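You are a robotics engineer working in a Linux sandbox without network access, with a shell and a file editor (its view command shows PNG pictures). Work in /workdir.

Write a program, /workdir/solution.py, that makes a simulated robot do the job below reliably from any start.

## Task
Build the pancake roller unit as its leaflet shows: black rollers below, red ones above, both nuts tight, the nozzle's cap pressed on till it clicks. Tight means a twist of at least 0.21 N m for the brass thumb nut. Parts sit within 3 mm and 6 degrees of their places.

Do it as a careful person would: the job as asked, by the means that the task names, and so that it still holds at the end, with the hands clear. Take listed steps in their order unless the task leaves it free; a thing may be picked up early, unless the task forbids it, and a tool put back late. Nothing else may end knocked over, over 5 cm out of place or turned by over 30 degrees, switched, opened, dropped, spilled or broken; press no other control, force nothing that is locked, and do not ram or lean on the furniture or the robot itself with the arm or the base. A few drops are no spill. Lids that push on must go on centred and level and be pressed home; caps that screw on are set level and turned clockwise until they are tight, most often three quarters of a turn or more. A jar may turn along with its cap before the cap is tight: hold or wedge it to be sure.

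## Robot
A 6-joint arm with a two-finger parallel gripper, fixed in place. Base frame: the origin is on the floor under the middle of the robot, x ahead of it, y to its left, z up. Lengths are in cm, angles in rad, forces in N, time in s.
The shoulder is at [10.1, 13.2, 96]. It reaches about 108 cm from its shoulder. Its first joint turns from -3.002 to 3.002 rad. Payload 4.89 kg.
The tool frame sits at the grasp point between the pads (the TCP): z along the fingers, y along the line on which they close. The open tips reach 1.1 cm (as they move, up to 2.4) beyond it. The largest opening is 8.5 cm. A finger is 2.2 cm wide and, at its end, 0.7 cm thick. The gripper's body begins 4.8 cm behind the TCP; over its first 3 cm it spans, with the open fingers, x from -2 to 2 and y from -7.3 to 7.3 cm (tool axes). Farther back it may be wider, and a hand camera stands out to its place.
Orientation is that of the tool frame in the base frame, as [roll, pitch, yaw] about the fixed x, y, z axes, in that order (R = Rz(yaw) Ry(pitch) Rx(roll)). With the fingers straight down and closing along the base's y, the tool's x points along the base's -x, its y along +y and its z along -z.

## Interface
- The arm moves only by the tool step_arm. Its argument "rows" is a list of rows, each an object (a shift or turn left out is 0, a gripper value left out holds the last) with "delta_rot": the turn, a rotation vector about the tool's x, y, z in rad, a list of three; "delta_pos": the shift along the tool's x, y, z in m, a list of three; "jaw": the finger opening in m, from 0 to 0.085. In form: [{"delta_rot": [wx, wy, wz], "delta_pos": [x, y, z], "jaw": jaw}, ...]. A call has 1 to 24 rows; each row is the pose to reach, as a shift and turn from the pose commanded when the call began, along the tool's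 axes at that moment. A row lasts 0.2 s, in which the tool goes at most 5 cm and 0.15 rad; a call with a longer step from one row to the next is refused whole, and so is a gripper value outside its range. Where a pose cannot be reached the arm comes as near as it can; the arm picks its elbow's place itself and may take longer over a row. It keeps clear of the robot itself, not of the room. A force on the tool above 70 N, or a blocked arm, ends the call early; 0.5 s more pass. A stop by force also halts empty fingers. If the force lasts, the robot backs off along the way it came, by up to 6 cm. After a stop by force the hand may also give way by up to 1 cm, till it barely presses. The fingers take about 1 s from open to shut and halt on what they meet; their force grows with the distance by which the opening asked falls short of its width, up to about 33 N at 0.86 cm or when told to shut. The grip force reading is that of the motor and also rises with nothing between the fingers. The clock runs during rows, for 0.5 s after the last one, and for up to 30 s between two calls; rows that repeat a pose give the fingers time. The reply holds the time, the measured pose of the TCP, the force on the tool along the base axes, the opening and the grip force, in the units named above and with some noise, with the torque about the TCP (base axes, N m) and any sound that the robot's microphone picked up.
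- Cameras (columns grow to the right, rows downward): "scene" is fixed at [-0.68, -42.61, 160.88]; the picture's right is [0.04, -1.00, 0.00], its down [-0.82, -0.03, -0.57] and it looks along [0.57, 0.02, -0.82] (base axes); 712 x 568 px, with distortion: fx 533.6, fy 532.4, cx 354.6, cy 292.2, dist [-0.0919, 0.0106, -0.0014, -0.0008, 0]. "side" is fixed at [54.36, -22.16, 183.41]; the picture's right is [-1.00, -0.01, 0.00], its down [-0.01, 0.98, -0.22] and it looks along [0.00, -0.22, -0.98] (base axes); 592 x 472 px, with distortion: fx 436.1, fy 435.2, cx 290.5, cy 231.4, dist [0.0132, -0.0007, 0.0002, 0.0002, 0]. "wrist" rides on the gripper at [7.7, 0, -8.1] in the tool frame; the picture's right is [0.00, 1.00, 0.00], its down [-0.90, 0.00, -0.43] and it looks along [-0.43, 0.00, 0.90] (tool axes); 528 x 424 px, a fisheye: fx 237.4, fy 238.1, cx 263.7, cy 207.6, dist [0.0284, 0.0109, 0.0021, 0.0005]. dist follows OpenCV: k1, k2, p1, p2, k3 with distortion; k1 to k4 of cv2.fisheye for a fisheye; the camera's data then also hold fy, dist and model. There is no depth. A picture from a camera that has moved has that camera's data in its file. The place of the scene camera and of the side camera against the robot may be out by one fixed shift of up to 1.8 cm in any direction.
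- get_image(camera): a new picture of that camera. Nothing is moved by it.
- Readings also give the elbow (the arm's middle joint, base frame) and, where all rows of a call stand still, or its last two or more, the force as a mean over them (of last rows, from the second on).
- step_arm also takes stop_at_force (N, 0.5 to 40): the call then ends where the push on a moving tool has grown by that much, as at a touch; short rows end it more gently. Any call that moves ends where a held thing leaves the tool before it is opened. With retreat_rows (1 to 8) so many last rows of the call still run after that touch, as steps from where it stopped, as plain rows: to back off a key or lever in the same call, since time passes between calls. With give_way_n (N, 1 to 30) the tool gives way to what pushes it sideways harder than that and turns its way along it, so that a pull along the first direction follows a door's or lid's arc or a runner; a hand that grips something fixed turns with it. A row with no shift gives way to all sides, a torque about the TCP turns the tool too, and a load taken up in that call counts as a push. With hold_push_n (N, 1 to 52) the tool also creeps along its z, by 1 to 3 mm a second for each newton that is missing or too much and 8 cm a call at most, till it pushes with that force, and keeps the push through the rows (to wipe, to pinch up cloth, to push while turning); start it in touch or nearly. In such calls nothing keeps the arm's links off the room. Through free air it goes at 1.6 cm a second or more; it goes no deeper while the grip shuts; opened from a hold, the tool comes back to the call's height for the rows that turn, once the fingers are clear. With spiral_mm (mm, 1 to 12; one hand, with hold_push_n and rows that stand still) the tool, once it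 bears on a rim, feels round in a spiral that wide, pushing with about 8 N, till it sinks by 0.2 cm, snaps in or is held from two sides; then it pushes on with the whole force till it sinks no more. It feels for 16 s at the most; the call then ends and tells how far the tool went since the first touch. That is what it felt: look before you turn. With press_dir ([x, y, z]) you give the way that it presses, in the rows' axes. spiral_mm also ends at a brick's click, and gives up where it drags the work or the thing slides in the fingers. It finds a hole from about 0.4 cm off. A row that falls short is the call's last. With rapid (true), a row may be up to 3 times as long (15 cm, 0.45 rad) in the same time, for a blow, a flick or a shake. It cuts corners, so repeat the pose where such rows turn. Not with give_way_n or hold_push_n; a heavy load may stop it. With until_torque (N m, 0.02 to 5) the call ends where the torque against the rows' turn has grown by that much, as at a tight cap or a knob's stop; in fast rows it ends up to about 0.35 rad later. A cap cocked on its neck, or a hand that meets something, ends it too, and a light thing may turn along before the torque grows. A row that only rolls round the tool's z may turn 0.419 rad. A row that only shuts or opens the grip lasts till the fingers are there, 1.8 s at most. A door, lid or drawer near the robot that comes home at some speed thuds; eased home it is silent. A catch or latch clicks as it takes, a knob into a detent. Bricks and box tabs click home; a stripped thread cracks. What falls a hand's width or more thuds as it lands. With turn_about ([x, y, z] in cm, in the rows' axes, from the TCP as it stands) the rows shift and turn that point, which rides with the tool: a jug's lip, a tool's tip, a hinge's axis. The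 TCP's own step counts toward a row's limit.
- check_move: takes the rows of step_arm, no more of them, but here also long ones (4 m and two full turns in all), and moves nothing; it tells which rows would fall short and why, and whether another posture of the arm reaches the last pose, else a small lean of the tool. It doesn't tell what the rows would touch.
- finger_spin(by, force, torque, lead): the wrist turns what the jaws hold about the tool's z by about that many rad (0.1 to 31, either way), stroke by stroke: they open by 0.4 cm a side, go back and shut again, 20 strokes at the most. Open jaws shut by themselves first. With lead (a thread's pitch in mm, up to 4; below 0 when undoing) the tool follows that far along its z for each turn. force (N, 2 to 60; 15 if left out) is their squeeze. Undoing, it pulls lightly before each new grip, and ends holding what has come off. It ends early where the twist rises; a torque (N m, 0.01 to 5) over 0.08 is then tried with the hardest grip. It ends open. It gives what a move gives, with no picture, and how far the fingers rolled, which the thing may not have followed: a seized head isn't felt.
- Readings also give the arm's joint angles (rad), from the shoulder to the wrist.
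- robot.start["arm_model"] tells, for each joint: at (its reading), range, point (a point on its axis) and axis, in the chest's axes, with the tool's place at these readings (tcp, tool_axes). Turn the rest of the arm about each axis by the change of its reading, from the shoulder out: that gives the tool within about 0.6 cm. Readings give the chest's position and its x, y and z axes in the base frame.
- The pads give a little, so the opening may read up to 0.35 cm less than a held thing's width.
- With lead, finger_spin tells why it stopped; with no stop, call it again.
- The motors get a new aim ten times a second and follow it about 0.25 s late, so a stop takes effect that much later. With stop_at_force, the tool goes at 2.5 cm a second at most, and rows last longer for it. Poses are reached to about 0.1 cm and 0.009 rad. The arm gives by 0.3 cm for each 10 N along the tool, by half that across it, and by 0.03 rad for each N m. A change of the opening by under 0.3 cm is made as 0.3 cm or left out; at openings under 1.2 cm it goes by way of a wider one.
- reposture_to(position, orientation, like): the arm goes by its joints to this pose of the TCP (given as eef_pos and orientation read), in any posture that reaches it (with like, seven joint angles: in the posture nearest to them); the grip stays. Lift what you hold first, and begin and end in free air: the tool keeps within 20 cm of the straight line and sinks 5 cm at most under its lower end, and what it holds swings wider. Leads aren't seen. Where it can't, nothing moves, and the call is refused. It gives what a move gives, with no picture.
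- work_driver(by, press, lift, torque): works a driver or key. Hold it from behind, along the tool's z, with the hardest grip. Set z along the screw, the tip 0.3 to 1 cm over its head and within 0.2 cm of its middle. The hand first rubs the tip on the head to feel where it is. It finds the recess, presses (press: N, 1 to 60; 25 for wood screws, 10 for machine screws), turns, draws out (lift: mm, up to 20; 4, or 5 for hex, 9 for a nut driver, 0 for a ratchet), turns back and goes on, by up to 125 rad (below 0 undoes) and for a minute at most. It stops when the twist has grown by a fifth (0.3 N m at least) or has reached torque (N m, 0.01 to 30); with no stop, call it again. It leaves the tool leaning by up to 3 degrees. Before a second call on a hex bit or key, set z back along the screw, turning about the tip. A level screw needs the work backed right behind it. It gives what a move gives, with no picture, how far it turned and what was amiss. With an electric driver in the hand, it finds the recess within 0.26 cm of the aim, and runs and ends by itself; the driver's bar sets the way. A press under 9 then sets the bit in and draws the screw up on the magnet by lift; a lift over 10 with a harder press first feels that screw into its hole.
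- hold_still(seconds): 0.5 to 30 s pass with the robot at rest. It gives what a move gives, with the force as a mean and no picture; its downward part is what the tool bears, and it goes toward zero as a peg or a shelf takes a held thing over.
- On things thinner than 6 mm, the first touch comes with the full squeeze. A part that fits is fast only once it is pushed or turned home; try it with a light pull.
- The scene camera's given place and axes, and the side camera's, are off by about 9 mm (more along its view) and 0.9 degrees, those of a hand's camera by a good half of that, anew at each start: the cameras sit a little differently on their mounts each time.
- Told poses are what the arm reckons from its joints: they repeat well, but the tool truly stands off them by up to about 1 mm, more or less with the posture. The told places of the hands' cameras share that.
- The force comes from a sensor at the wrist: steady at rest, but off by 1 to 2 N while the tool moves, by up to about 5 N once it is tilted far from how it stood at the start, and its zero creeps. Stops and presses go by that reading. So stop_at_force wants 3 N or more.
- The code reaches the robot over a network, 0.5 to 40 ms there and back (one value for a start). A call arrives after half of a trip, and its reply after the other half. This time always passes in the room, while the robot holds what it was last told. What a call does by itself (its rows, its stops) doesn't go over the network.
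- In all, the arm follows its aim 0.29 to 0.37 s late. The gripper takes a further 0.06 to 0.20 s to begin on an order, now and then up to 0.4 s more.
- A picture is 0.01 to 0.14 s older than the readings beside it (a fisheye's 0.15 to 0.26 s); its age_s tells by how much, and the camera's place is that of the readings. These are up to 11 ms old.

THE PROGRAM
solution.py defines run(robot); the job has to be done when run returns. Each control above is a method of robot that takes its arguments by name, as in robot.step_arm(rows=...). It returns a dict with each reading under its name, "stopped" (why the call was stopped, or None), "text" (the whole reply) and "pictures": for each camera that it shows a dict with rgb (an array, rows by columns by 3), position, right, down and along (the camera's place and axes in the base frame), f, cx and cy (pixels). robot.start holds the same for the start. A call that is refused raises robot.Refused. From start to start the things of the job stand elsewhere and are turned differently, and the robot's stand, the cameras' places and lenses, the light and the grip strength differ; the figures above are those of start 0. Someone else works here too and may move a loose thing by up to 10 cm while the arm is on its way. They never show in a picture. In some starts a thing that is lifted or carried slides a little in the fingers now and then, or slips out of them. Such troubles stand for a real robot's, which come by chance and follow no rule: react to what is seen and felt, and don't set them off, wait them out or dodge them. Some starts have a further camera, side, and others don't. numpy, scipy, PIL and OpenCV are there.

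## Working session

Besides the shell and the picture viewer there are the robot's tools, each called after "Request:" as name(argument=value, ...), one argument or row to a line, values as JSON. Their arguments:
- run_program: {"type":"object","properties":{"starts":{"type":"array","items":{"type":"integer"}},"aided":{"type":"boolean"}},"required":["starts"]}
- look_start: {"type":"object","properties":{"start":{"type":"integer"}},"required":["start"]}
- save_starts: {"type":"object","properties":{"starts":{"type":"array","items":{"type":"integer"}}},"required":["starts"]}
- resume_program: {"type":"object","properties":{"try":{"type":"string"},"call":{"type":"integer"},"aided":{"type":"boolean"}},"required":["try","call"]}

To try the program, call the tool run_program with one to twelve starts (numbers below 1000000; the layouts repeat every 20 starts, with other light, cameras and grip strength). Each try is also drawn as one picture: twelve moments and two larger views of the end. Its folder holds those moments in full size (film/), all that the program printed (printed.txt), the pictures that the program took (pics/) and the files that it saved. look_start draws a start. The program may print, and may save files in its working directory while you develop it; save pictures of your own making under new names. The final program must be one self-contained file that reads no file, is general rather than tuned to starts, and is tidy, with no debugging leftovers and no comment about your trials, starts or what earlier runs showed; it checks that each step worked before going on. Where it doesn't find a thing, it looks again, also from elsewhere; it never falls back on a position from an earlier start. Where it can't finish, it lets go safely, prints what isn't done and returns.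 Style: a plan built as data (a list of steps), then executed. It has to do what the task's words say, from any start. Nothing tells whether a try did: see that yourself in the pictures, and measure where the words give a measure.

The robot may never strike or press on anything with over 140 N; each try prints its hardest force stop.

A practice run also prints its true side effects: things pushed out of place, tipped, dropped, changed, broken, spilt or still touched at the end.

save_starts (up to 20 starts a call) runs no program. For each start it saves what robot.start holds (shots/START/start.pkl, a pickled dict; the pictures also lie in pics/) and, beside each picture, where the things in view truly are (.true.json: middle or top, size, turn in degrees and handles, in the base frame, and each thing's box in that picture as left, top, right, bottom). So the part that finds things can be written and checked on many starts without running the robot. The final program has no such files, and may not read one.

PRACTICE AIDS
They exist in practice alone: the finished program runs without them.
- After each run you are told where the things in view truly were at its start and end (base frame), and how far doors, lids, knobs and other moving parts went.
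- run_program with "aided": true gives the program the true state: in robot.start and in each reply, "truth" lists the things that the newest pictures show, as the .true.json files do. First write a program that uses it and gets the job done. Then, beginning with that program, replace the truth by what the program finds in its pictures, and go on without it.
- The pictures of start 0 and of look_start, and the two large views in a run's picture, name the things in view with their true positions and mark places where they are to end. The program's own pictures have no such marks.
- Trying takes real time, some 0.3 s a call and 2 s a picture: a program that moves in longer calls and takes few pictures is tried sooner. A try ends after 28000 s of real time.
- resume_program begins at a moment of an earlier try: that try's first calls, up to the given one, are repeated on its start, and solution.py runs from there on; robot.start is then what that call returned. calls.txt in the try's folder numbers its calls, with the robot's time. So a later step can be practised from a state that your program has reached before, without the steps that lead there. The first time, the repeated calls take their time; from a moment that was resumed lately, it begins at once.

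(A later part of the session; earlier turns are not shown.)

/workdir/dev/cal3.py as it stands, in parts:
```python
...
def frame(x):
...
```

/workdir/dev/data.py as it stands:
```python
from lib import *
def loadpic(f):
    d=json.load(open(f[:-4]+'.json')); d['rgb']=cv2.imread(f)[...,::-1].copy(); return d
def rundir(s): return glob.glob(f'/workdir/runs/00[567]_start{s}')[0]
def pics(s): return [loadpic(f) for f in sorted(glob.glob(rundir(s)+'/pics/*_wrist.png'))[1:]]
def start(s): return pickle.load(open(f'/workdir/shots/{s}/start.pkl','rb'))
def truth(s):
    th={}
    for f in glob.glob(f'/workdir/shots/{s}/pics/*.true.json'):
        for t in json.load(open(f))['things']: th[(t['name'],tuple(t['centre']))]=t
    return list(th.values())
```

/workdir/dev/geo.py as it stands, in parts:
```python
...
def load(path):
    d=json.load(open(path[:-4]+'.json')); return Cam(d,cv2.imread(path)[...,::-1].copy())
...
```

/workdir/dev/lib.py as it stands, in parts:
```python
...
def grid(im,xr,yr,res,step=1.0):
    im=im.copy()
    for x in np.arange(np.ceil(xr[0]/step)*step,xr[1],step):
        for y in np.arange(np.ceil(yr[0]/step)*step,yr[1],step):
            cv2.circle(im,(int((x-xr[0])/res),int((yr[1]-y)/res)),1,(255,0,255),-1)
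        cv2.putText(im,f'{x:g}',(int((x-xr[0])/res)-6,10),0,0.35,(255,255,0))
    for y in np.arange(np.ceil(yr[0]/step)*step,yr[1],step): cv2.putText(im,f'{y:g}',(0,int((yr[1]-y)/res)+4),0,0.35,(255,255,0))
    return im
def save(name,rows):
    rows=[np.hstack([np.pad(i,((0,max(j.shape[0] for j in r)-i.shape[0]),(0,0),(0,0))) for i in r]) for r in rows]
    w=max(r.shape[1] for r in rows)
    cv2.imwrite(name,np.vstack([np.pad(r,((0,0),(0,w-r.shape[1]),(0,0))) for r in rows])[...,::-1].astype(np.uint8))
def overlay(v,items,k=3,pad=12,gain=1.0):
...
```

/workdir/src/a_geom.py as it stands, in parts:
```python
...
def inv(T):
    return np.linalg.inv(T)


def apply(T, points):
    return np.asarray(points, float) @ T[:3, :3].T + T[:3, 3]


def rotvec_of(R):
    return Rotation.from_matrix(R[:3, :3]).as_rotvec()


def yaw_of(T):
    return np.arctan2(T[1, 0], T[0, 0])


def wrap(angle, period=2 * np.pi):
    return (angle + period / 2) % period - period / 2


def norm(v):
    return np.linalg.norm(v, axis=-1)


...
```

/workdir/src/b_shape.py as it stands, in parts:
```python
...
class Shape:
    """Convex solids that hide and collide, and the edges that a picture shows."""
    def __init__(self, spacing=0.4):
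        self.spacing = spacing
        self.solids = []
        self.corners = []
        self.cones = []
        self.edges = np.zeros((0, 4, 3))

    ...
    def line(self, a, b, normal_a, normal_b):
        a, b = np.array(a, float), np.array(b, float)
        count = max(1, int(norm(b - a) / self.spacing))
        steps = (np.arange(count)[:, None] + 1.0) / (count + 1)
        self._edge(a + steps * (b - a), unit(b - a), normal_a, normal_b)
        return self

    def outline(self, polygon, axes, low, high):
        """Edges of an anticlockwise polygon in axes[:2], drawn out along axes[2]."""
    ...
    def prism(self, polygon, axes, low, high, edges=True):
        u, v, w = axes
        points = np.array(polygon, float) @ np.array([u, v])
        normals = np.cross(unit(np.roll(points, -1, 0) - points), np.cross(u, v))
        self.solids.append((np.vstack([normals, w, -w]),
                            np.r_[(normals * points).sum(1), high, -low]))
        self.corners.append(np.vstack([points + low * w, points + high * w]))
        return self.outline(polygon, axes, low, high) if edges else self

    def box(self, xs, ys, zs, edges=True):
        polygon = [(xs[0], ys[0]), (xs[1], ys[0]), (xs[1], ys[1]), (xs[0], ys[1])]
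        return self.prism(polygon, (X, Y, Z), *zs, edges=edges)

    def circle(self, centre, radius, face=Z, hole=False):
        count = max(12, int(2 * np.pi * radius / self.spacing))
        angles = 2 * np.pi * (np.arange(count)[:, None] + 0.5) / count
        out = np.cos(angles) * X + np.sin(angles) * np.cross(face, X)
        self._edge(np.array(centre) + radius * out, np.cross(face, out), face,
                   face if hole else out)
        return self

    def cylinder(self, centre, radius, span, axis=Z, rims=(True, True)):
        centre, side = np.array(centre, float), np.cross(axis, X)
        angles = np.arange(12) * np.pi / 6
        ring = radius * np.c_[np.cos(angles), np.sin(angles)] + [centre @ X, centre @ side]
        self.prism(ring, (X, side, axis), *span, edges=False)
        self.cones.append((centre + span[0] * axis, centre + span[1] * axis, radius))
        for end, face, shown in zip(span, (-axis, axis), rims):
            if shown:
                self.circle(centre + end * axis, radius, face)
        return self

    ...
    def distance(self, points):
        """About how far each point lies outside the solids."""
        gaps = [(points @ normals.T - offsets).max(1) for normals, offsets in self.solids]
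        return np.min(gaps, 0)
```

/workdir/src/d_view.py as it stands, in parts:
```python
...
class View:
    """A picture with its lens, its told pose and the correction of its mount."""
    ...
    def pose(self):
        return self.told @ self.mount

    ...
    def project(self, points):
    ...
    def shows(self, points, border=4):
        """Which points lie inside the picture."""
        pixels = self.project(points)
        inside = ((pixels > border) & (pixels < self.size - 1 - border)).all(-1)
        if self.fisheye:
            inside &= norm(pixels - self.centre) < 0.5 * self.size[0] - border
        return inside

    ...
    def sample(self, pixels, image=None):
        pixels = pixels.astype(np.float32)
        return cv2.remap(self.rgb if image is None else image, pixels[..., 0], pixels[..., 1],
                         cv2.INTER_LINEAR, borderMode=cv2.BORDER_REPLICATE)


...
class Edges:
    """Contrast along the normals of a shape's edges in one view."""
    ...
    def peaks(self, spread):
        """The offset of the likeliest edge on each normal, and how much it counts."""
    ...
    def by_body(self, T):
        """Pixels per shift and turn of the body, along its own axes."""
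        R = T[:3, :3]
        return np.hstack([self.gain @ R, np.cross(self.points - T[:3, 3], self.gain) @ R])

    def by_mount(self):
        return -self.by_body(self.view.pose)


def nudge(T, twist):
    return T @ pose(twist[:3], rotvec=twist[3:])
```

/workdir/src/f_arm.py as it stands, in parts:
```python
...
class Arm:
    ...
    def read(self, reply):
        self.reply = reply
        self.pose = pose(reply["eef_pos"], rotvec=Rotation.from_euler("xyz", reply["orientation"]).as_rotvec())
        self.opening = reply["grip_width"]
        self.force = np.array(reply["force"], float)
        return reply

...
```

View /workdir/start0/pics/000_scene.png

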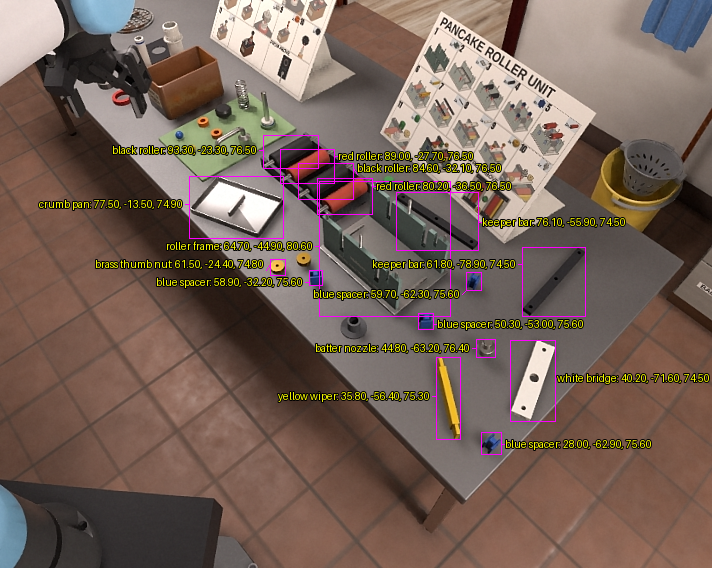

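```bash
cd /workdir/dev; python3 -c "
from data import *
for s in (0,18):
    P=pics(s); save(f'/tmp/s{s}.png',[[p['rgb'] for p in P[i:i+4]] for i in (0,4,8)])
for t in truth(0): print(t)
st=start(0); print(st.keys()); print({k:(v if k!='rgb' else v.shape) for k,v in st['pictures']['wrist'].items()})
"
```

```text
{'name': 'roller frame', 'centre': [64.7, -44.9, 80.6], 'size': [21.6, 15.0, 13.2], 'yaw': -135.0, 'tilt': 0, 'foot_top_z': [74.0, 87.2], 'box': [319, 181, 450, 316]}
{'name': 'crumb pan', 'centre': [77.5, -13.5, 74.9], 'size': [17.0, 11.0, 1.8], 'yaw': -112.0, 'tilt': 0, 'foot_top_z': [74.0, 75.8], 'box': [189, 176, 283, 238]}
{'name': 'black roller', 'centre': [93.3, -23.3, 76.5], 'size': [3.6, 3.6, 15.0], 'yaw': -135.0, 'tilt': 90, 'foot_top_z': [74.7, 78.3], 'box': [263, 135, 318, 168]}
{'name': 'black roller', 'centre': [84.6, -32.1, 76.5], 'size': [3.6, 3.6, 15.0], 'yaw': -135.0, 'tilt': 90, 'foot_top_z': [74.7, 78.3], 'box': [298, 163, 353, 199]}
{'name': 'red roller', 'centre': [80.2, -36.5, 76.5], 'size': [3.6, 3.6, 15.0], 'yaw': -135.0, 'tilt': 90, 'foot_top_z': [74.7, 78.3], 'box': [317, 178, 372, 214]}
{'name': 'red roller', 'centre': [89.0, -27.7, 76.5], 'size': [3.6, 3.6, 15.0], 'yaw': -135.0, 'tilt': 90, 'foot_top_z': [74.7, 78.3], 'box': [280, 149, 334, 183]}
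{'name': 'blue spacer', 'centre': [58.9, -32.2, 75.6], 'size': [2.2, 1.7, 3.2], 'yaw': -80.0, 'tilt': 0, 'foot_top_z': [74.0, 77.2], 'box': [309, 270, 322, 285]}
{'name': 'blue spacer', 'centre': [59.7, -62.3, 75.6], 'size': [2.2, 1.7, 3.2], 'yaw': -27.0, 'tilt': 0, 'foot_top_z': [74.0, 77.2], 'box': [466, 272, 481, 290]}
{'name': 'blue spacer', 'centre': [28.0, -62.9, 75.6], 'size': [2.2, 1.7, 3.2], 'yaw': 134.0, 'tilt': 0, 'foot_top_z': [74.0, 77.2], 'box': [481, 432, 501, 454]}
{'name': 'blue spacer', 'centre': [50.3, -53.0, 75.6], 'size': [2.2, 1.7, 3.2], 'yaw': 96.0, 'tilt': 0, 'foot_top_z': [74.0, 77.2], 'box': [418, 313, 433, 329]}
{'name': 'yellow wiper', 'centre': [35.8, -56.4, 75.3], 'size': [1.2, 13.8, 2.7], 'yaw': 100.0, 'tilt': 0, 'foot_top_z': [74.0, 76.7], 'box': [436, 357, 460, 439]}
{'name': 'keeper bar', 'centre': [76.1, -55.9, 74.5], 'size': [20.4, 1.8, 1.0], 'yaw': -130.0, 'tilt': 0, 'foot_top_z': [74.0, 75.0], 'box': [396, 192, 478, 250]}
{'name': 'keeper bar', 'centre': [61.8, -78.9, 74.5], 'size': [20.4, 1.8, 1.0], 'yaw': -41.0, 'tilt': 0, 'foot_top_z': [74.0, 75.0], 'box': [522, 247, 585, 316]}
{'name': 'white bridge', 'centre': [40.2, -71.6, 74.5], 'size': [3.4, 15.2, 1.0], 'yaw': 66.0, 'tilt': 0, 'foot_top_z': [74.0, 75.0], 'box': [510, 340, 555, 421]}
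{'name': 'batter nozzle', 'centre': [44.8, -63.2, 76.4], 'size': [3.0, 3.0, 4.8], 'yaw': 53.0, 'tilt': 0, 'foot_top_z': [74.0, 78.8], 'box': [476, 339, 495, 357]}
{'name': 'brass thumb nut', 'centre': [61.5, -24.4, 74.8], 'size': [2.8, 2.8, 1.6], 'yaw': 32.0, 'tilt': 0, 'foot_top_z': [74.0, 75.6], 'box': [270, 259, 285, 275]}
dict_keys(['stopped', 'text', 'time', 'eef_pos', 'orientation', 'force', 'torque', 'grip_width', 'grasp_force', 'joint angles', 'elbow', 'chest position', 'chest axes', 'pictures', 'arm_model'])
{'position': array([ 54.49,  -3.5 , 119.14]), 'right': array([-0.0014,  1.    ,  0.001 ]), 'down': array([9.020e-01, 8.000e-04, 4.318e-01]), 'along': array([ 0.4318,  0.0015, -0.902 ]), 'f': 237.4, 'cx': 263.7, 'cy': 207.6, 'fy': 238.1, 'dist': array([0.0284, 0.0109, 0.0021, 0.0005]), 'model': 'fisheye', 'age_s': 0.195, 'rgb': (424, 528, 3)}
```

View /tmp/s0.png

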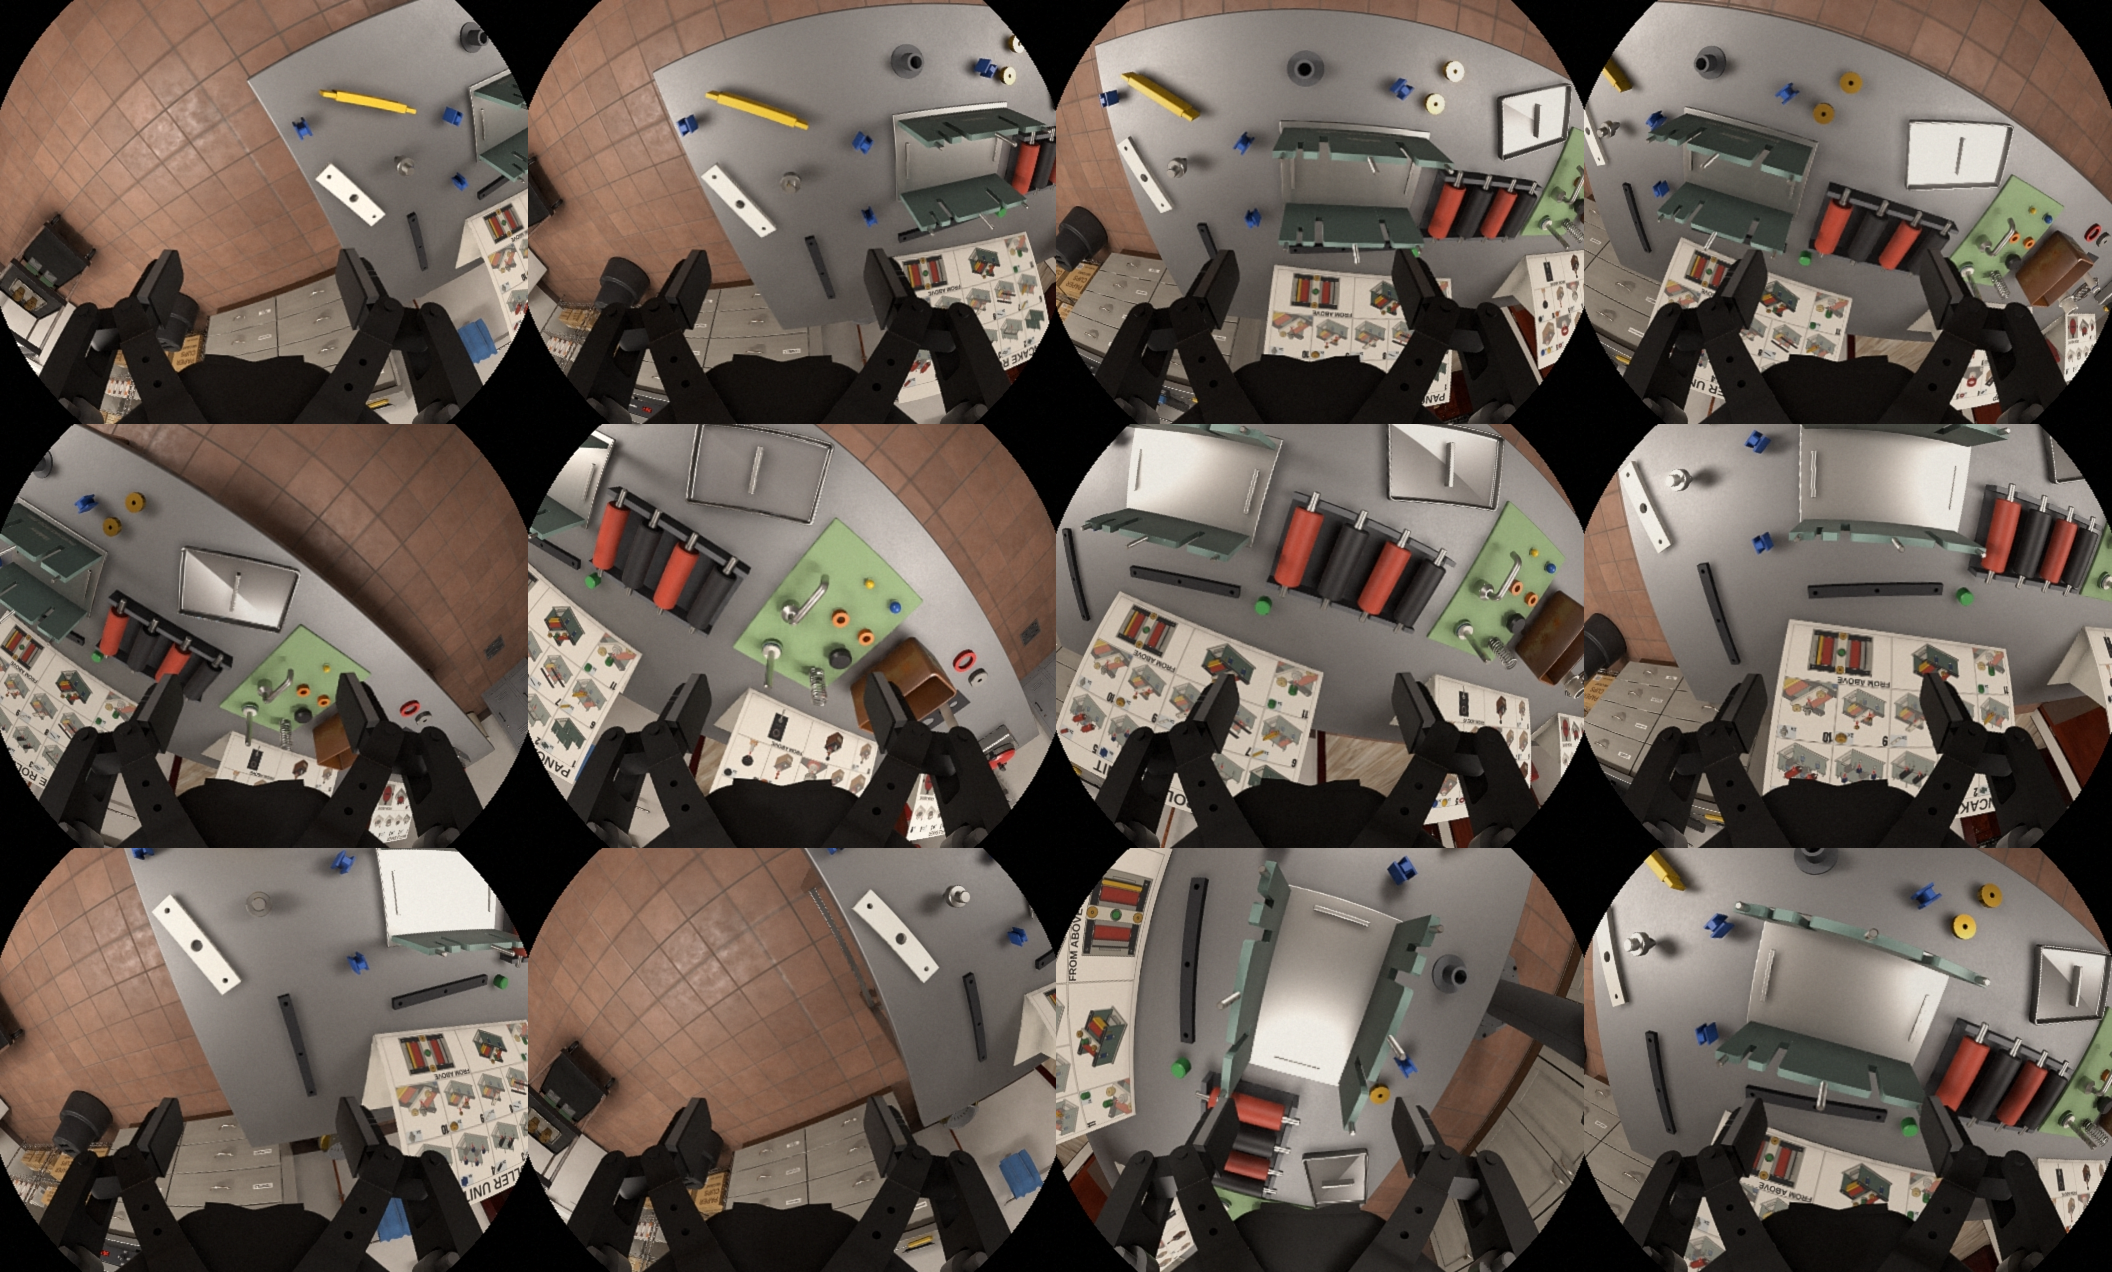

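```bash
cd /workdir; python3 - <<'E'
import re
s=open('src/b_shape.py').read()
s=s.replace("""        out = np.cos(angles) * X + np.sin(angles) * np.cross(face, X)
""","""        out = np.cos(angles) * Y + np.sin(angles) * np.cross(face, Y)
""")
s=s.replace("np.array(centre, float), np.cross(axis, X)","np.array(centre, float), np.cross(axis, Y)")
s=s.replace("[centre @ X, centre @ side]","[centre @ Y, centre @ side]").replace("(X, side, axis)","(Y, side, axis)")
s=s.replace("""        self.corners = []
""","""        self.hull = np.zeros((0, 3))
""")
s=s.replace("""        self.corners.append(np.vstack([points + low * w, points + high * w]))
""","""        ends = [points + low * w, points + high * w]
        for a, b in [ends] + [(end, np.roll(end, 1, 0)) for end in ends]:
            count = int(min(norm(b - a).max(), 12)) + 2
            self.hull = np.vstack([self.hull, *np.linspace(a, b, count)])
""")
s+='''

def clearance(shape, T, others):
    """The smallest gap between a shape at T and the other bodies."""
    gaps = [np.inf]
    for other in others:
        between = inv(T) @ other.pose
        if norm(between[:3, 3]) < norm(shape.hull).max() + norm(other.shape.hull).max() + 2:
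            gaps += [shape.distance(apply(between, other.shape.hull)).min(),
                     other.shape.distance(apply(inv(between), shape.hull)).min()]
    return min(gaps)
'''
open('src/b_shape.py','w').write(s)
E
cat > src/c_parts.py <<'E'


# ------------------------------------------------------- the kit and the hand

WALL_TOP, WALL_Y, WALL_HALF, WALL_END, FLOOR = 9.85, 6.2, 0.4, 10.2, 1.0
ROLLER_X, WIPER_X, PIN_X, STUD_TOP, PIN_TOP = 4.8, 7.45, 9.2, 13.2, 11.3
SLOTS = ((WIPER_X, 0.37, 7.05), (ROLLER_X, 0.58, 4.55), (-ROLLER_X, 0.58, 4.55))


def both(half):
    return -half, half


def frame_shape():
    shape = Shape(0.5).box(both(10.8), both(7.5), (0, FLOOR))
    for side in (-1, 1):
        ys = side * WALL_Y - WALL_HALF, side * WALL_Y + WALL_HALF
        profile, end = [(-WALL_END, FLOOR), (WALL_END, FLOOR), (WALL_END, WALL_TOP)], WALL_END
        for x, half, bottom in SLOTS:
            flank = [(half + 0.15, WALL_TOP), (half, WALL_TOP - 0.3), (half, bottom)]
            profile += [(x + dx, z) for dx, z in flank] + [(x - dx, z) for dx, z in flank[::-1]]
            shape.box((x + half, end), ys, (0, WALL_TOP), False)
            shape.box((x - half - 0.1, x + half + 0.1), ys, (0, bottom), False)
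            end = x - half
        shape.box((-WALL_END, end), ys, (0, WALL_TOP), False)
        shape.outline(profile + [(-WALL_END, WALL_TOP)], (X, Z, Y), *ys)
        for x, top in ((-PIN_X, PIN_TOP), (0, STUD_TOP), (PIN_X, PIN_TOP)):
            shape.cylinder((x, side * WALL_Y, 0), 0.3, (WALL_TOP, top), rims=(False, True))
        shape.box((side * 8.95 - 0.25, side * 8.95 + 0.25), both(2.9), (FLOOR, 1.6))
    return shape


def pan_shape():
    shape = Shape().box(both(3.0), both(0.25), (0.2, 1.8)).box(both(5.5), both(8.5), (0, 0.2), False)
    for side in (-1, 1):
        shape.box(sorted((side * 5.2, side * 5.5)), both(8.5), (0.2, 1.5), False)
        shape.box(both(5.5), sorted((side * 8.2, side * 8.5)), (0.2, 1.5), False)
        for x, y, z in ((5.37, 8.42, 1.51), (5.0, 7.94, 0.21)):
            shape.line((side * x, 0.5 - y, z), (side * x, y - 0.5, z), Z, Z)
            shape.line((0.5 - x, side * y, z), (x - 0.5, side * y, z), Z, Z)
    return shape


def roller_shape():
    return (Shape().cylinder((0, 0, 0), 1.8, both(5.0), X)
            .cylinder((0, 0, 0), 0.5, (5.0, 7.5), X, (False, True))
            .cylinder((0, 0, 0), 0.5, (-7.5, -5.0), X, (True, False)))


def spacer_shape():
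    shape = Shape(0.2).box(both(0.5), both(0.53), (0, 3.15), False)
    shape.outline([(-0.37, -0.48), (0.37, -0.48), (0.37, 0.48), (-0.37, 0.48)], (X, Y, Z), 2.9, 3.2)
    return shape.box(both(1.1), (0.53, 0.85), (0.3, 2.95)).box(both(1.1), (-0.85, -0.53), (0.3, 2.95))


def wiper_shape():
    return (Shape(0.3).box(both(5.2), both(0.6), (0, 2.7))
            .box((5.2, 6.9), both(0.3), (0, 2.7)).box((-6.9, -5.2), both(0.3), (0, 2.7)))


def bar_shape(half_length, half_width, holes):
    shape = Shape(0.3).box(both(half_length), both(half_width), (0, 1.0))
    for x, radius in holes:
        shape.circle((x, 0, 1.0), radius, hole=True)
    return shape


def round_shape(*steps, hole=None):
    """Cylinders (radius, bottom, top) on one upright axis."""
    shape = Shape(0.25)
    for radius, bottom, top in steps:
        shape.cylinder((0, 0, 0), radius, (bottom, top))
    return shape.circle((0, 0, steps[-1][2]), hole, hole=True) if hole else shape


def tip_reach(opening):
    """How far the fingertips stand beyond the TCP."""
    return np.sqrt(5.7 ** 2 - (opening / 2 - 0.6) ** 2) - 3.28


def hand_shape(opening):
    """Fingers, links, palm and camera in the tool frame."""
    gap, tip = opening / 2, tip_reach(opening)
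    finger = [(gap, tip), (gap, tip - 3.8), (gap + 1.5, tip - 3.8), (gap + 1.3, tip - 1.0), (gap + 0.7, tip)]
    links = [(gap, tip - 3.8), (0.7, -8.5), (6.8, -8.5), (gap / 4 + 6.1, gap / 3 - 6.6 + tip - 2.4),
             (gap + 2.9, tip - 4.6), (gap + 1.5, tip - 3.6)]
    shape = Shape()
    for side in (Y, -Y):
        shape.prism(finger, (side, Z, X), -1.12, 1.12, False)
        shape.prism(convex(links), (side, Z, X), -1.95, 1.95, False)
    shape.cylinder((0, 0, 0), 4.4, (-30, -7.0), rims=(False, False))
    return shape.prism([(3.7, -15), (9.9, -12), (9.9, -7.5), (6.3, -7.0), (3.7, -11)], (X, Z, Y), -2.2, 2.2, False)


def convex(points):
    return cv2.convexHull(np.array(points, np.float32))[:, 0]
E
cat > dev/v4.py <<'E'
from lib import *
L=pickle.load(open('../runs/004_start0/log.pkl','rb')); M=np.load('M1.npy')
ims=[]
for i in (0,2,3,5):
    v=View(L[i][1],M); o=L[i][2]; H=pose(o['eef_pos'],rotvec=Rotation.from_euler('xyz',o['orientation']).as_rotvec())
    sh=hand_shape(o['grip_width']); im=np.clip(v.rgb*2,0,255).astype(np.uint8)
    for p in v.project(apply(H,sh.hull)):
        cv2.circle(im,tuple(p.astype(int).tolist()),1,(255,0,255),-1)
    ims.append(im)
save('/tmp/a.png',[ims[:2],ims[2:]])
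print([(i,t,c.get('model')) for i,(t,c,o) in enumerate(L)])
E
cd dev; python3 v4.py
```

```text
[(0, 'jaw', 'fisheye'), (1, 'jaw', 'fisheye'), (2, 'jaw', 'fisheye'), (3, 'jaw', 'fisheye'), (4, 'jaw', 'fisheye'), (5, 'jaw', 'fisheye'), (6, 'jaw', 'fisheye'), (7, 'nozzle', 'fisheye'), (8, 'nozzle', 'fisheye'), (9, 'spacer', 'fisheye'), (10, 'spacer', 'fisheye'), (11, 'nut', 'fisheye'), (12, 'pan', 'fisheye'), (13, 'hand', 'radial'), (14, 'hand', 'radial'), (15, 'hand', 'radial'), (16, 'hand', 'radial')]
```

View /tmp/a.png

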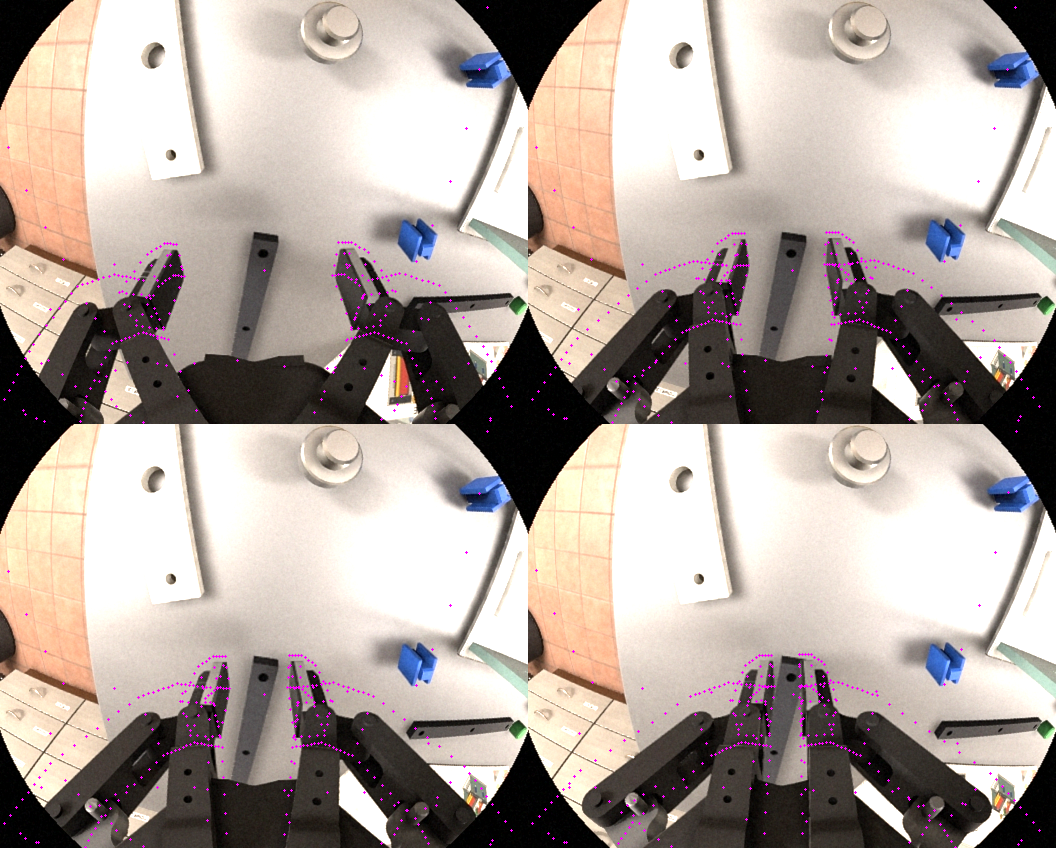

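```bash
cd /workdir; cat > src/e_fit.py <<'E'


@dataclass(eq=False)
class Body:
    shape: Shape
    pose: np.ndarray


UPRIGHT = (2, 2, 1e-3, 1e-4, 1e-4, 0.3)
COARSE, FINE = (5, 4, 3, 2, 1.5, 1, 1), (2, 1.5, 1, 1)


def fit(body, views, slack=UPRIGHT, spreads=FINE, others=(), mount=None):
    """Moves the body, and the views' mount if it is given, till the edges match.

    slack tells how far the body may shift and turn along its own axes. The
    result is the share of its visible edges that the pictures then show.
    """
    stiffness = np.r_[slack, [0.6] * 3 + [0.015] * 3 if mount is not None else [1e-6] * 6] ** -2.0
    moved, support = np.zeros(12), 0.0
    hiding = [(other.shape, other.pose, 0.03) for other in others if other is not body]
    for spread in spreads:
        found = [Edges(view, body.shape, body.pose, max(2, 2 * spread), hiding) for view in views]
        found = [edges for edges in found if edges.count]
        if sum(edges.count for edges in found) < 12:
            return 0.0
        gain = np.vstack([np.hstack([edges.by_body(body.pose), edges.by_mount()]) for edges in found])
        offsets, weights = map(np.concatenate, zip(*[edges.peaks(spread) for edges in found]))
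        step = np.zeros(12)
        for width in (1, 0.7, 0.5, 0.5, 0.5):
            w = weights / (1 + ((offsets - gain @ step) / (width * spread)) ** 2) ** 2 / spread ** 2
            step = np.linalg.solve(gain.T @ (w[:, None] * gain) + np.diag(stiffness),
                                   gain.T @ (w * offsets) - stiffness * moved)
        moved += step
        body.pose = nudge(body.pose, step[:6])
        if mount is not None:
            mount[:] = nudge(mount, step[6:])
        support = np.mean(weights * (np.abs(offsets - gain @ step) < 0.8))
    return support
E
cat > dev/v4.py <<'E'
from lib import *
L=pickle.load(open('../runs/003_start0/log.pkl','rb')); M=np.load('M1.npy'); print(M[:3,3],rotvec_of(M))
def mk(c,o,M):
    v=View(c,M); v.hand=pose(o['eef_pos'],rotvec=Rotation.from_euler('xyz',o['orientation']).as_rotvec())
    v.blockers=[(hand_shape(o['grip_width']),v.hand,0.1)]; return v
for M in (np.load('M1.npy'),np.eye(4)):
    V=[mk(c,o,M) for t,c,o in L[:16]]
    b=Body(frame_shape(),pose((64.7,-44.9,74),np.radians(-135)))
    import time; t=time.time()
    print(fit(b,V,UPRIGHT,(8,6)+COARSE,mount=M),time.time()-t); print(b.pose[:3,3],M[:3,3],rotvec_of(M))
v=V[0]; print(inv(v.hand)@v.told); print(inv(v.hand)@v.pose)
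v.blockers=[]
g=L[0][2]['grip_width']/2; print(g); s=Shape(.2).box(both(1.1),(g,g+.68),(tip_reach(2*g)-3.7,tip_reach(2*g))).box(both(1.1),(-g-.68,-g),(tip_reach(2*g)-3.7,tip_reach(2*g)))
save('/tmp/a.png',[[overlay(v,[(s,v.hand)],4,gain=2)],[overlay(V[6],[(b.shape,b.pose)],3,gain=1.3)]])
E
cd dev; python3 v4.py
```

```text
[ 0.5056644   0.20388173 -0.74777299] [ 0.00290845 -0.00894729  0.01186609]
0.0 0.03184175491333008
[ 64.7 -44.9  74. ] [ 0.5056644   0.20388173 -0.74777299] [ 0.00290845 -0.00894729  0.01186609]
0.0 0.030805110931396484
[ 64.7 -44.9  74. ] [0. 0. 0.] [0. 0. 0.]
[[ 1.29147708e-03 -9.02790130e-01 -4.30079427e-01  7.74478065e+00]
 [ 9.99997720e-01  4.34604779e-04  2.09058413e-03 -5.20264242e-02]
 [-1.70044415e-03 -4.30081147e-01  9.02788633e-01 -8.11449727e+00]
 [ 0.00000000e+00  0.00000000e+00  0.00000000e+00  1.00000000e+00]]
[[ 1.29147708e-03 -9.02790130e-01 -4.30079427e-01  7.74478065e+00]
 [ 9.99997720e-01  4.34604779e-04  2.09058413e-03 -5.20264242e-02]
 [-1.70044415e-03 -4.30081147e-01  9.02788633e-01 -8.11449727e+00]
 [ 0.00000000e+00  0.00000000e+00  0.00000000e+00  1.00000000e+00]]
4.265
```

View /tmp/a.png

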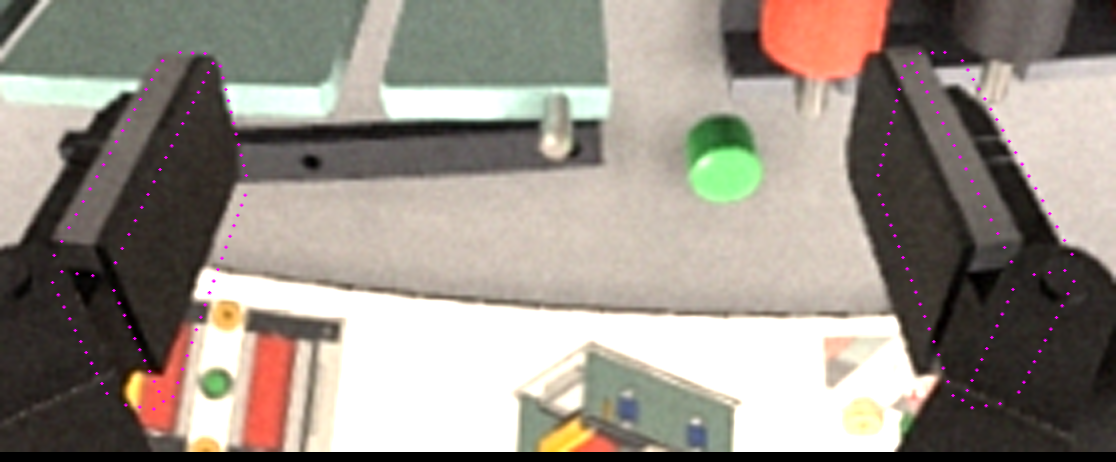

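```bash
cd /workdir; python3 - <<'E'
s=open('src/c_parts.py').read()
a=s.index('def hand_shape')
s=s[:a]+'''def hand_shape(opening, camera=True):
    """Fingers, links, palm and camera in the tool frame."""
    gap, tip = opening / 2, tip_reach(opening)
    finger = [(gap, tip), (gap, tip - 3.8), (gap + 1.5, tip - 3.8), (gap + 1.3, tip - 1.0), (gap + 0.7, tip)]
    inner = [(gap, tip - 4.1), (0.7, -8.5), (2.2, -8.5), (gap + 1.5, tip - 4.1)]
    outer = [(gap + 1.3, tip - 3.7), (gap + 0.5, tip - 4.8), (3.0, -9.0), (6.8, -9.0), (6.3 + gap / 7, -6.0 - gap / 2),
             (gap + 3.0, tip - 4.6)]
    shape = Shape()
    for side in (Y, -Y):
        for polygon, half in ((finger, 1.12), (inner, 1.95), (outer, 1.3)):
            shape.prism(cv2.convexHull(np.float32(polygon))[:, 0], (side, Z, X), -half, half, False)
    shape.cylinder((0, 0, 0), 4.0, (-30, -7.0), rims=(False, False))
    if camera:
        shape.prism([(3.7, -15), (9.9, -12), (9.9, -7.5), (6.3, -7.0), (3.7, -11)], (X, Z, Y), -2.2, 2.2, False)
    return shape
'''
open('src/c_parts.py','w').write(s)
E
cd dev; sed -i "s/hand_shape(o\['grip_width'\])/hand_shape(o['grip_width'],False)/" v4.py; python3 v4.py
```

```text
[ 0.5056644   0.20388173 -0.74777299] [ 0.00290845 -0.00894729  0.01186609]
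0.7457582982111017 0.9755959510803223
[ 64.7538824  -44.88554745  74.00009814] [ 0.50088304  0.18693029 -0.67775098] [ 0.00451053 -0.00933109  0.01184899]
0.7466542026785243 0.9723458290100098
[ 64.75455669 -44.88557174  74.0000961 ] [ 0.49900761  0.18639621 -0.67679431] [ 0.00447527 -0.00926178  0.0118607 ]
[[ 1.29147708e-03 -9.02790130e-01 -4.30079427e-01  7.74478065e+00]
 [ 9.99997720e-01  4.34604779e-04  2.09058413e-03 -5.20264242e-02]
 [-1.70044415e-03 -4.30081147e-01  9.02788633e-01 -8.11449727e+00]
 [ 0.00000000e+00  0.00000000e+00  0.00000000e+00  1.00000000e+00]]
[[-1.33917896e-02 -9.04633953e-01 -4.25978956e-01  7.86822376e+00]
 [ 9.99909057e-01 -1.14370962e-02 -7.14632981e-03  4.45646165e-01]
 [ 1.59285027e-03 -4.26035919e-01  9.04704846e-01 -8.80651351e+00]
 [ 0.00000000e+00  0.00000000e+00  0.00000000e+00  1.00000000e+00]]
4.265
```

View /tmp/a.png

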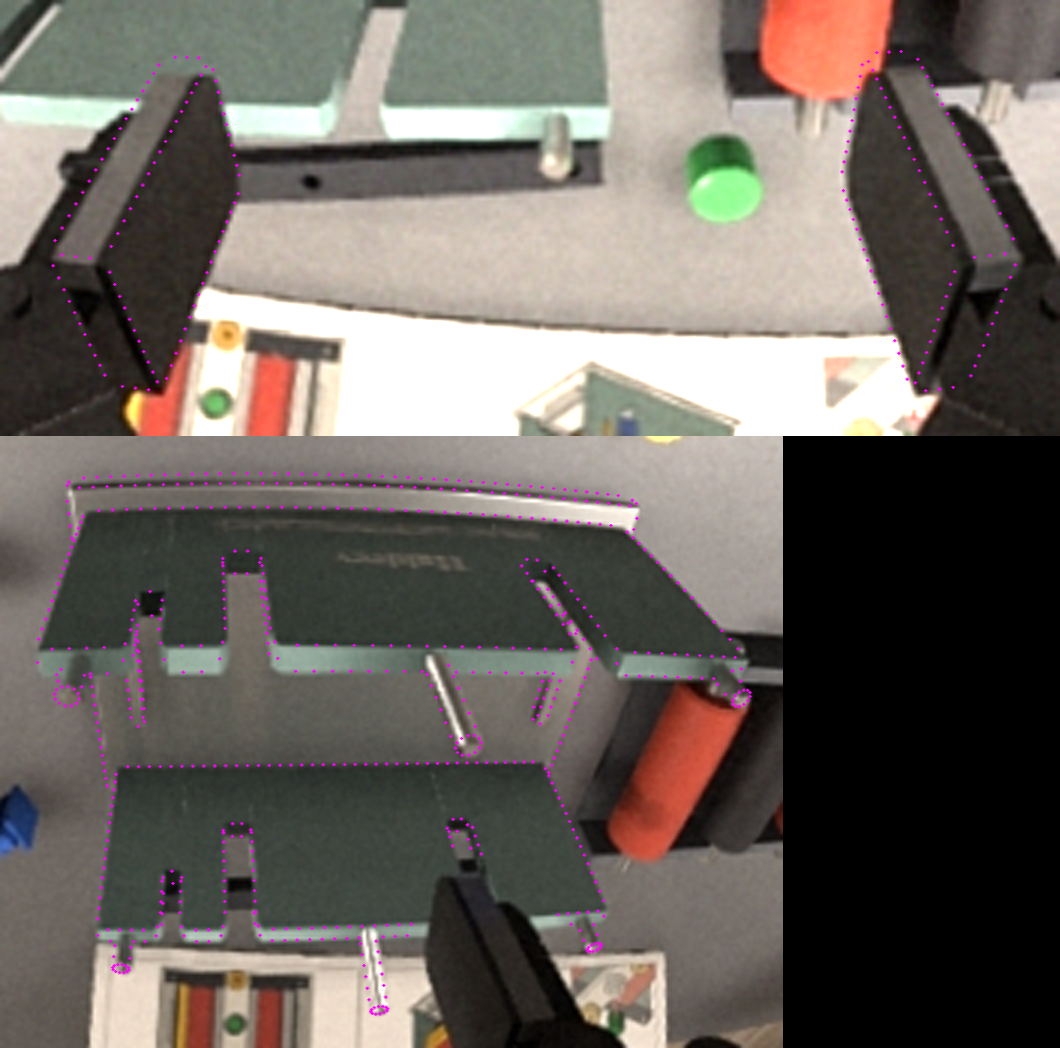

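```bash
cd /workdir; python3 - <<'E'
s=open('src/c_parts.py').read()
s=s.replace("Shape(0.5).box(both(10.8), both(7.5), (0, FLOOR))","Shape(0.5).box(both(10.8), both(7.5), (0, FLOOR), False)")
s=s.replace("both(2.9), (FLOOR, 1.6))","both(2.9), (FLOOR, 1.6), False)")
open('src/c_parts.py','w').write(s)
s=open('dev/data.py').read()
s+='''
NOM=pose((7.745,-.05,-8.115)); NOM[:3,:3]=np.array([[0,-.9028,-.4301],[1,0,0],[0,-.4301,.9028]])
OPEN=hand_shape(8.5,False)
def views(s,M):
    V=[View(p,M) for p in pics(s)]
    for v in V: v.hand=v.told@inv(NOM); v.blockers=[(OPEN,v.hand,.15)]
    return V
def tpose(t):
    n=t['name']; y=np.radians(t['yaw'])
    if n.endswith('roller'): return pose(t['centre'],y+np.pi/2)
    return pose([*t['centre'][:2],74],y+(np.pi/2 if n in('crumb pan','yellow wiper','white bridge') else 0))
'''
open('dev/data.py','w').write(s)
E
cat > dev/c1.py <<'E'
from data import *
SH={'crumb pan':(pan_shape(),.2),'black roller':(roller_shape(),1.5),'red roller':(roller_shape(),1.5),'blue spacer':(spacer_shape(),3),'yellow wiper':(wiper_shape(),2.7),
'keeper bar':(bar_shape(10.2,.9,[(-9.2,.37),(0,.37),(9.2,.37)]),1),'white bridge':(bar_shape(7.6,1.7,[(-6.2,.38),(0,.81),(6.2,.38)]),1),
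'batter nozzle':(round_shape((1.47,2.1,3.4),(.76,3.4,4.8)),3.4),'brass thumb nut':(round_shape((1.4,.4,1.6),hole=.3),1.6)}
out={}; st={}
for s in range(20):
    M=np.eye(4); V=views(s,M); tr=truth(s)
    f=[t for t in tr if t['name']=='roller frame'][0]; F=Body(frame_shape(),tpose(f))
    sup=fit(F,V,UPRIGHT,(8,6)+COARSE,mount=M); out[s]=(M,F.pose)
    errs=[]
    for t in tr:
        if t['name'] in SH:
            b=Body(SH[t['name']][0],tpose(t)); q=fit(b,V,UPRIGHT,FINE,[F])
            st.setdefault(t['name'],[]).append((q,*(inv(tpose(t))@b.pose)[:2,3],wrap(yaw_of(b.pose)-yaw_of(tpose(t)))))
    print(s,round(sup,2),(F.pose[:2,3]-f['centre'][:2]).round(2),M[:3,3].round(2),rotvec_of(M).round(3))
pickle.dump(out,open('mounts.pkl','wb'))
for k,v in st.items():
    v=np.array(v); g=v[:,0]>0; print(k,len(v),g.sum(),np.percentile(v[g,0],[0,10,50]).round(2),np.abs(v[g,1:]).max(0).round(2),v[g,1:].std(0).round(3))
E
cd dev; python3 c1.py
```

```text
0 0.83 [0.07 0.03] [ 0.54  0.19 -0.64] [ 0.004 -0.01   0.011]
1 0.75 [0.02 0.06] [-0.35 -0.11  0.21] [ 0.003 -0.004  0.001]
2 0.81 [0.06 0.05] [0.37 0.51 0.59] [ 0.003  0.001 -0.003]
3 0.82 [-0.03 -0.05] [ 0.4  -0.61  0.99] [-0.006  0.007  0.   ]
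4 0.85 [ 0.03 -0.08] [-0.04 -0.06 -0.12] [ 0.     0.011 -0.009]
5 0.67 [ 0.   -0.09] [ 0.02  0.04 -0.05] [-0.004 -0.004 -0.001]
6 0.83 [ 0.   -0.08] [0.01 0.44 0.88] [ 0.002 -0.007 -0.01 ]
7 0.8 [ 0.03 -0.02] [ 0.64  0.04 -0.47] [-0.004  0.001 -0.003]
8 0.72 [0.01 0.08] [ 0.26  0.05 -0.25] [-0.005  0.003 -0.019]
9 0.83 [-0.15 -0.13] [ 0.69  0.46 -0.26] [ 0.005 -0.001  0.001]
10 0.78 [-0.02  0.03] [ 0.12 -0.09  0.37] [-0.004  0.004  0.   ]
11 0.78 [0.02 0.02] [-0.25  0.42  0.03] [-0.     0.007  0.002]
12 0.68 [0.05 0.07] [-0.35 -0.63  0.4 ] [-0.002 -0.001  0.002]
13 0.78 [-0.01  0.01] [ 0.2   0.84 -0.85] [-0.001 -0.     0.001]
14 0.81 [0.06 0.03] [ 0.66 -0.12 -0.32] [-0.004  0.008 -0.001]
15 0.83 [-0.03 -0.05] [-0.48  0.12  0.56] [ 0.004  0.004 -0.008]
16 0.8 [ 0. -0.] [-0.03 -0.21 -0.06] [-0.003 -0.004 -0.005]
17 0.73 [-0.06 -0.02] [ 0.63  0.82 -0.01] [-0.006 -0.005  0.002]
18 0.78 [-0.03  0.03] [-0.41  0.27 -0.83] [ 0.001 -0.011 -0.009]
19 0.8 [ 0.03 -0.01] [ 0.21  0.53 -0.78] [-0.005  0.004 -0.001]
crumb pan 20 20 [0.46 0.56 0.64] [0.16 0.21 0.02] [0.098 0.074 0.006]
black roller 40 40 [0.44 0.54 0.68] [0.16 0.26 0.02] [0.051 0.07  0.006]
red roller 40 40 [0.51 0.62 0.75] [0.16 0.18 0.02] [0.057 0.061 0.005]
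blue spacer 80 80 [0.48 0.62 0.75] [0.47 0.28 0.12] [0.08  0.066 0.024]
yellow wiper 20 20 [0.62 0.79 0.85] [0.16 0.1  0.01] [0.06  0.049 0.007]
keeper bar 40 40 [0.74 0.8  0.91] [0.3  0.12 0.01] [0.078 0.054 0.004]
white bridge 20 20 [0.6  0.74 0.87] [0.16 0.12 0.01] [0.055 0.061 0.006]
batter nozzle 20 20 [0.45 0.57 0.7 ] [0.13 0.16 0.  ] [0.053 0.056 0.   ]
brass thumb nut 20 20 [0.55 0.63 0.73] [0.14 0.16 0.  ] [0.05  0.051 0.   ]
```

```bash
cd /workdir/dev; cat > c2.py <<'E'
from data import *
MT=pickle.load(open('mounts.pkl','rb'))
rows=[]
for ss in ((0,3),(6,13),(14,18)):
    r=[]
    for s in ss:
        V=views(s,MT[s][0])
        T=pose((62,-44,74),np.radians(45)); xr,yr,res=(-55,55),(-45,25),.125
        xs=np.arange(*xr,res); ys=np.arange(yr[1],yr[0],-res); A,B=np.meshgrid(xs,ys); G=apply(T,np.stack([A,B,0*A],-1))
        best=np.zeros(A.shape); out=np.zeros(A.shape+(3,),np.float32)
        for v in V[:10]:
            uv=v.project(G); w=(v.eye[2]-75)/norm(G-v.eye)*v.shows(G)*((uv[...,1]<245)+.01)
            m=w>best; out[m]=v.sample(uv)[m]; best=np.maximum(best,w)
        r.append(grid(out.astype(np.uint8),xr,yr,res,10))
    rows.append(r)
save('/tmp/a.png',rows)
E
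python3 c2.py
```

```text
(no output)
```

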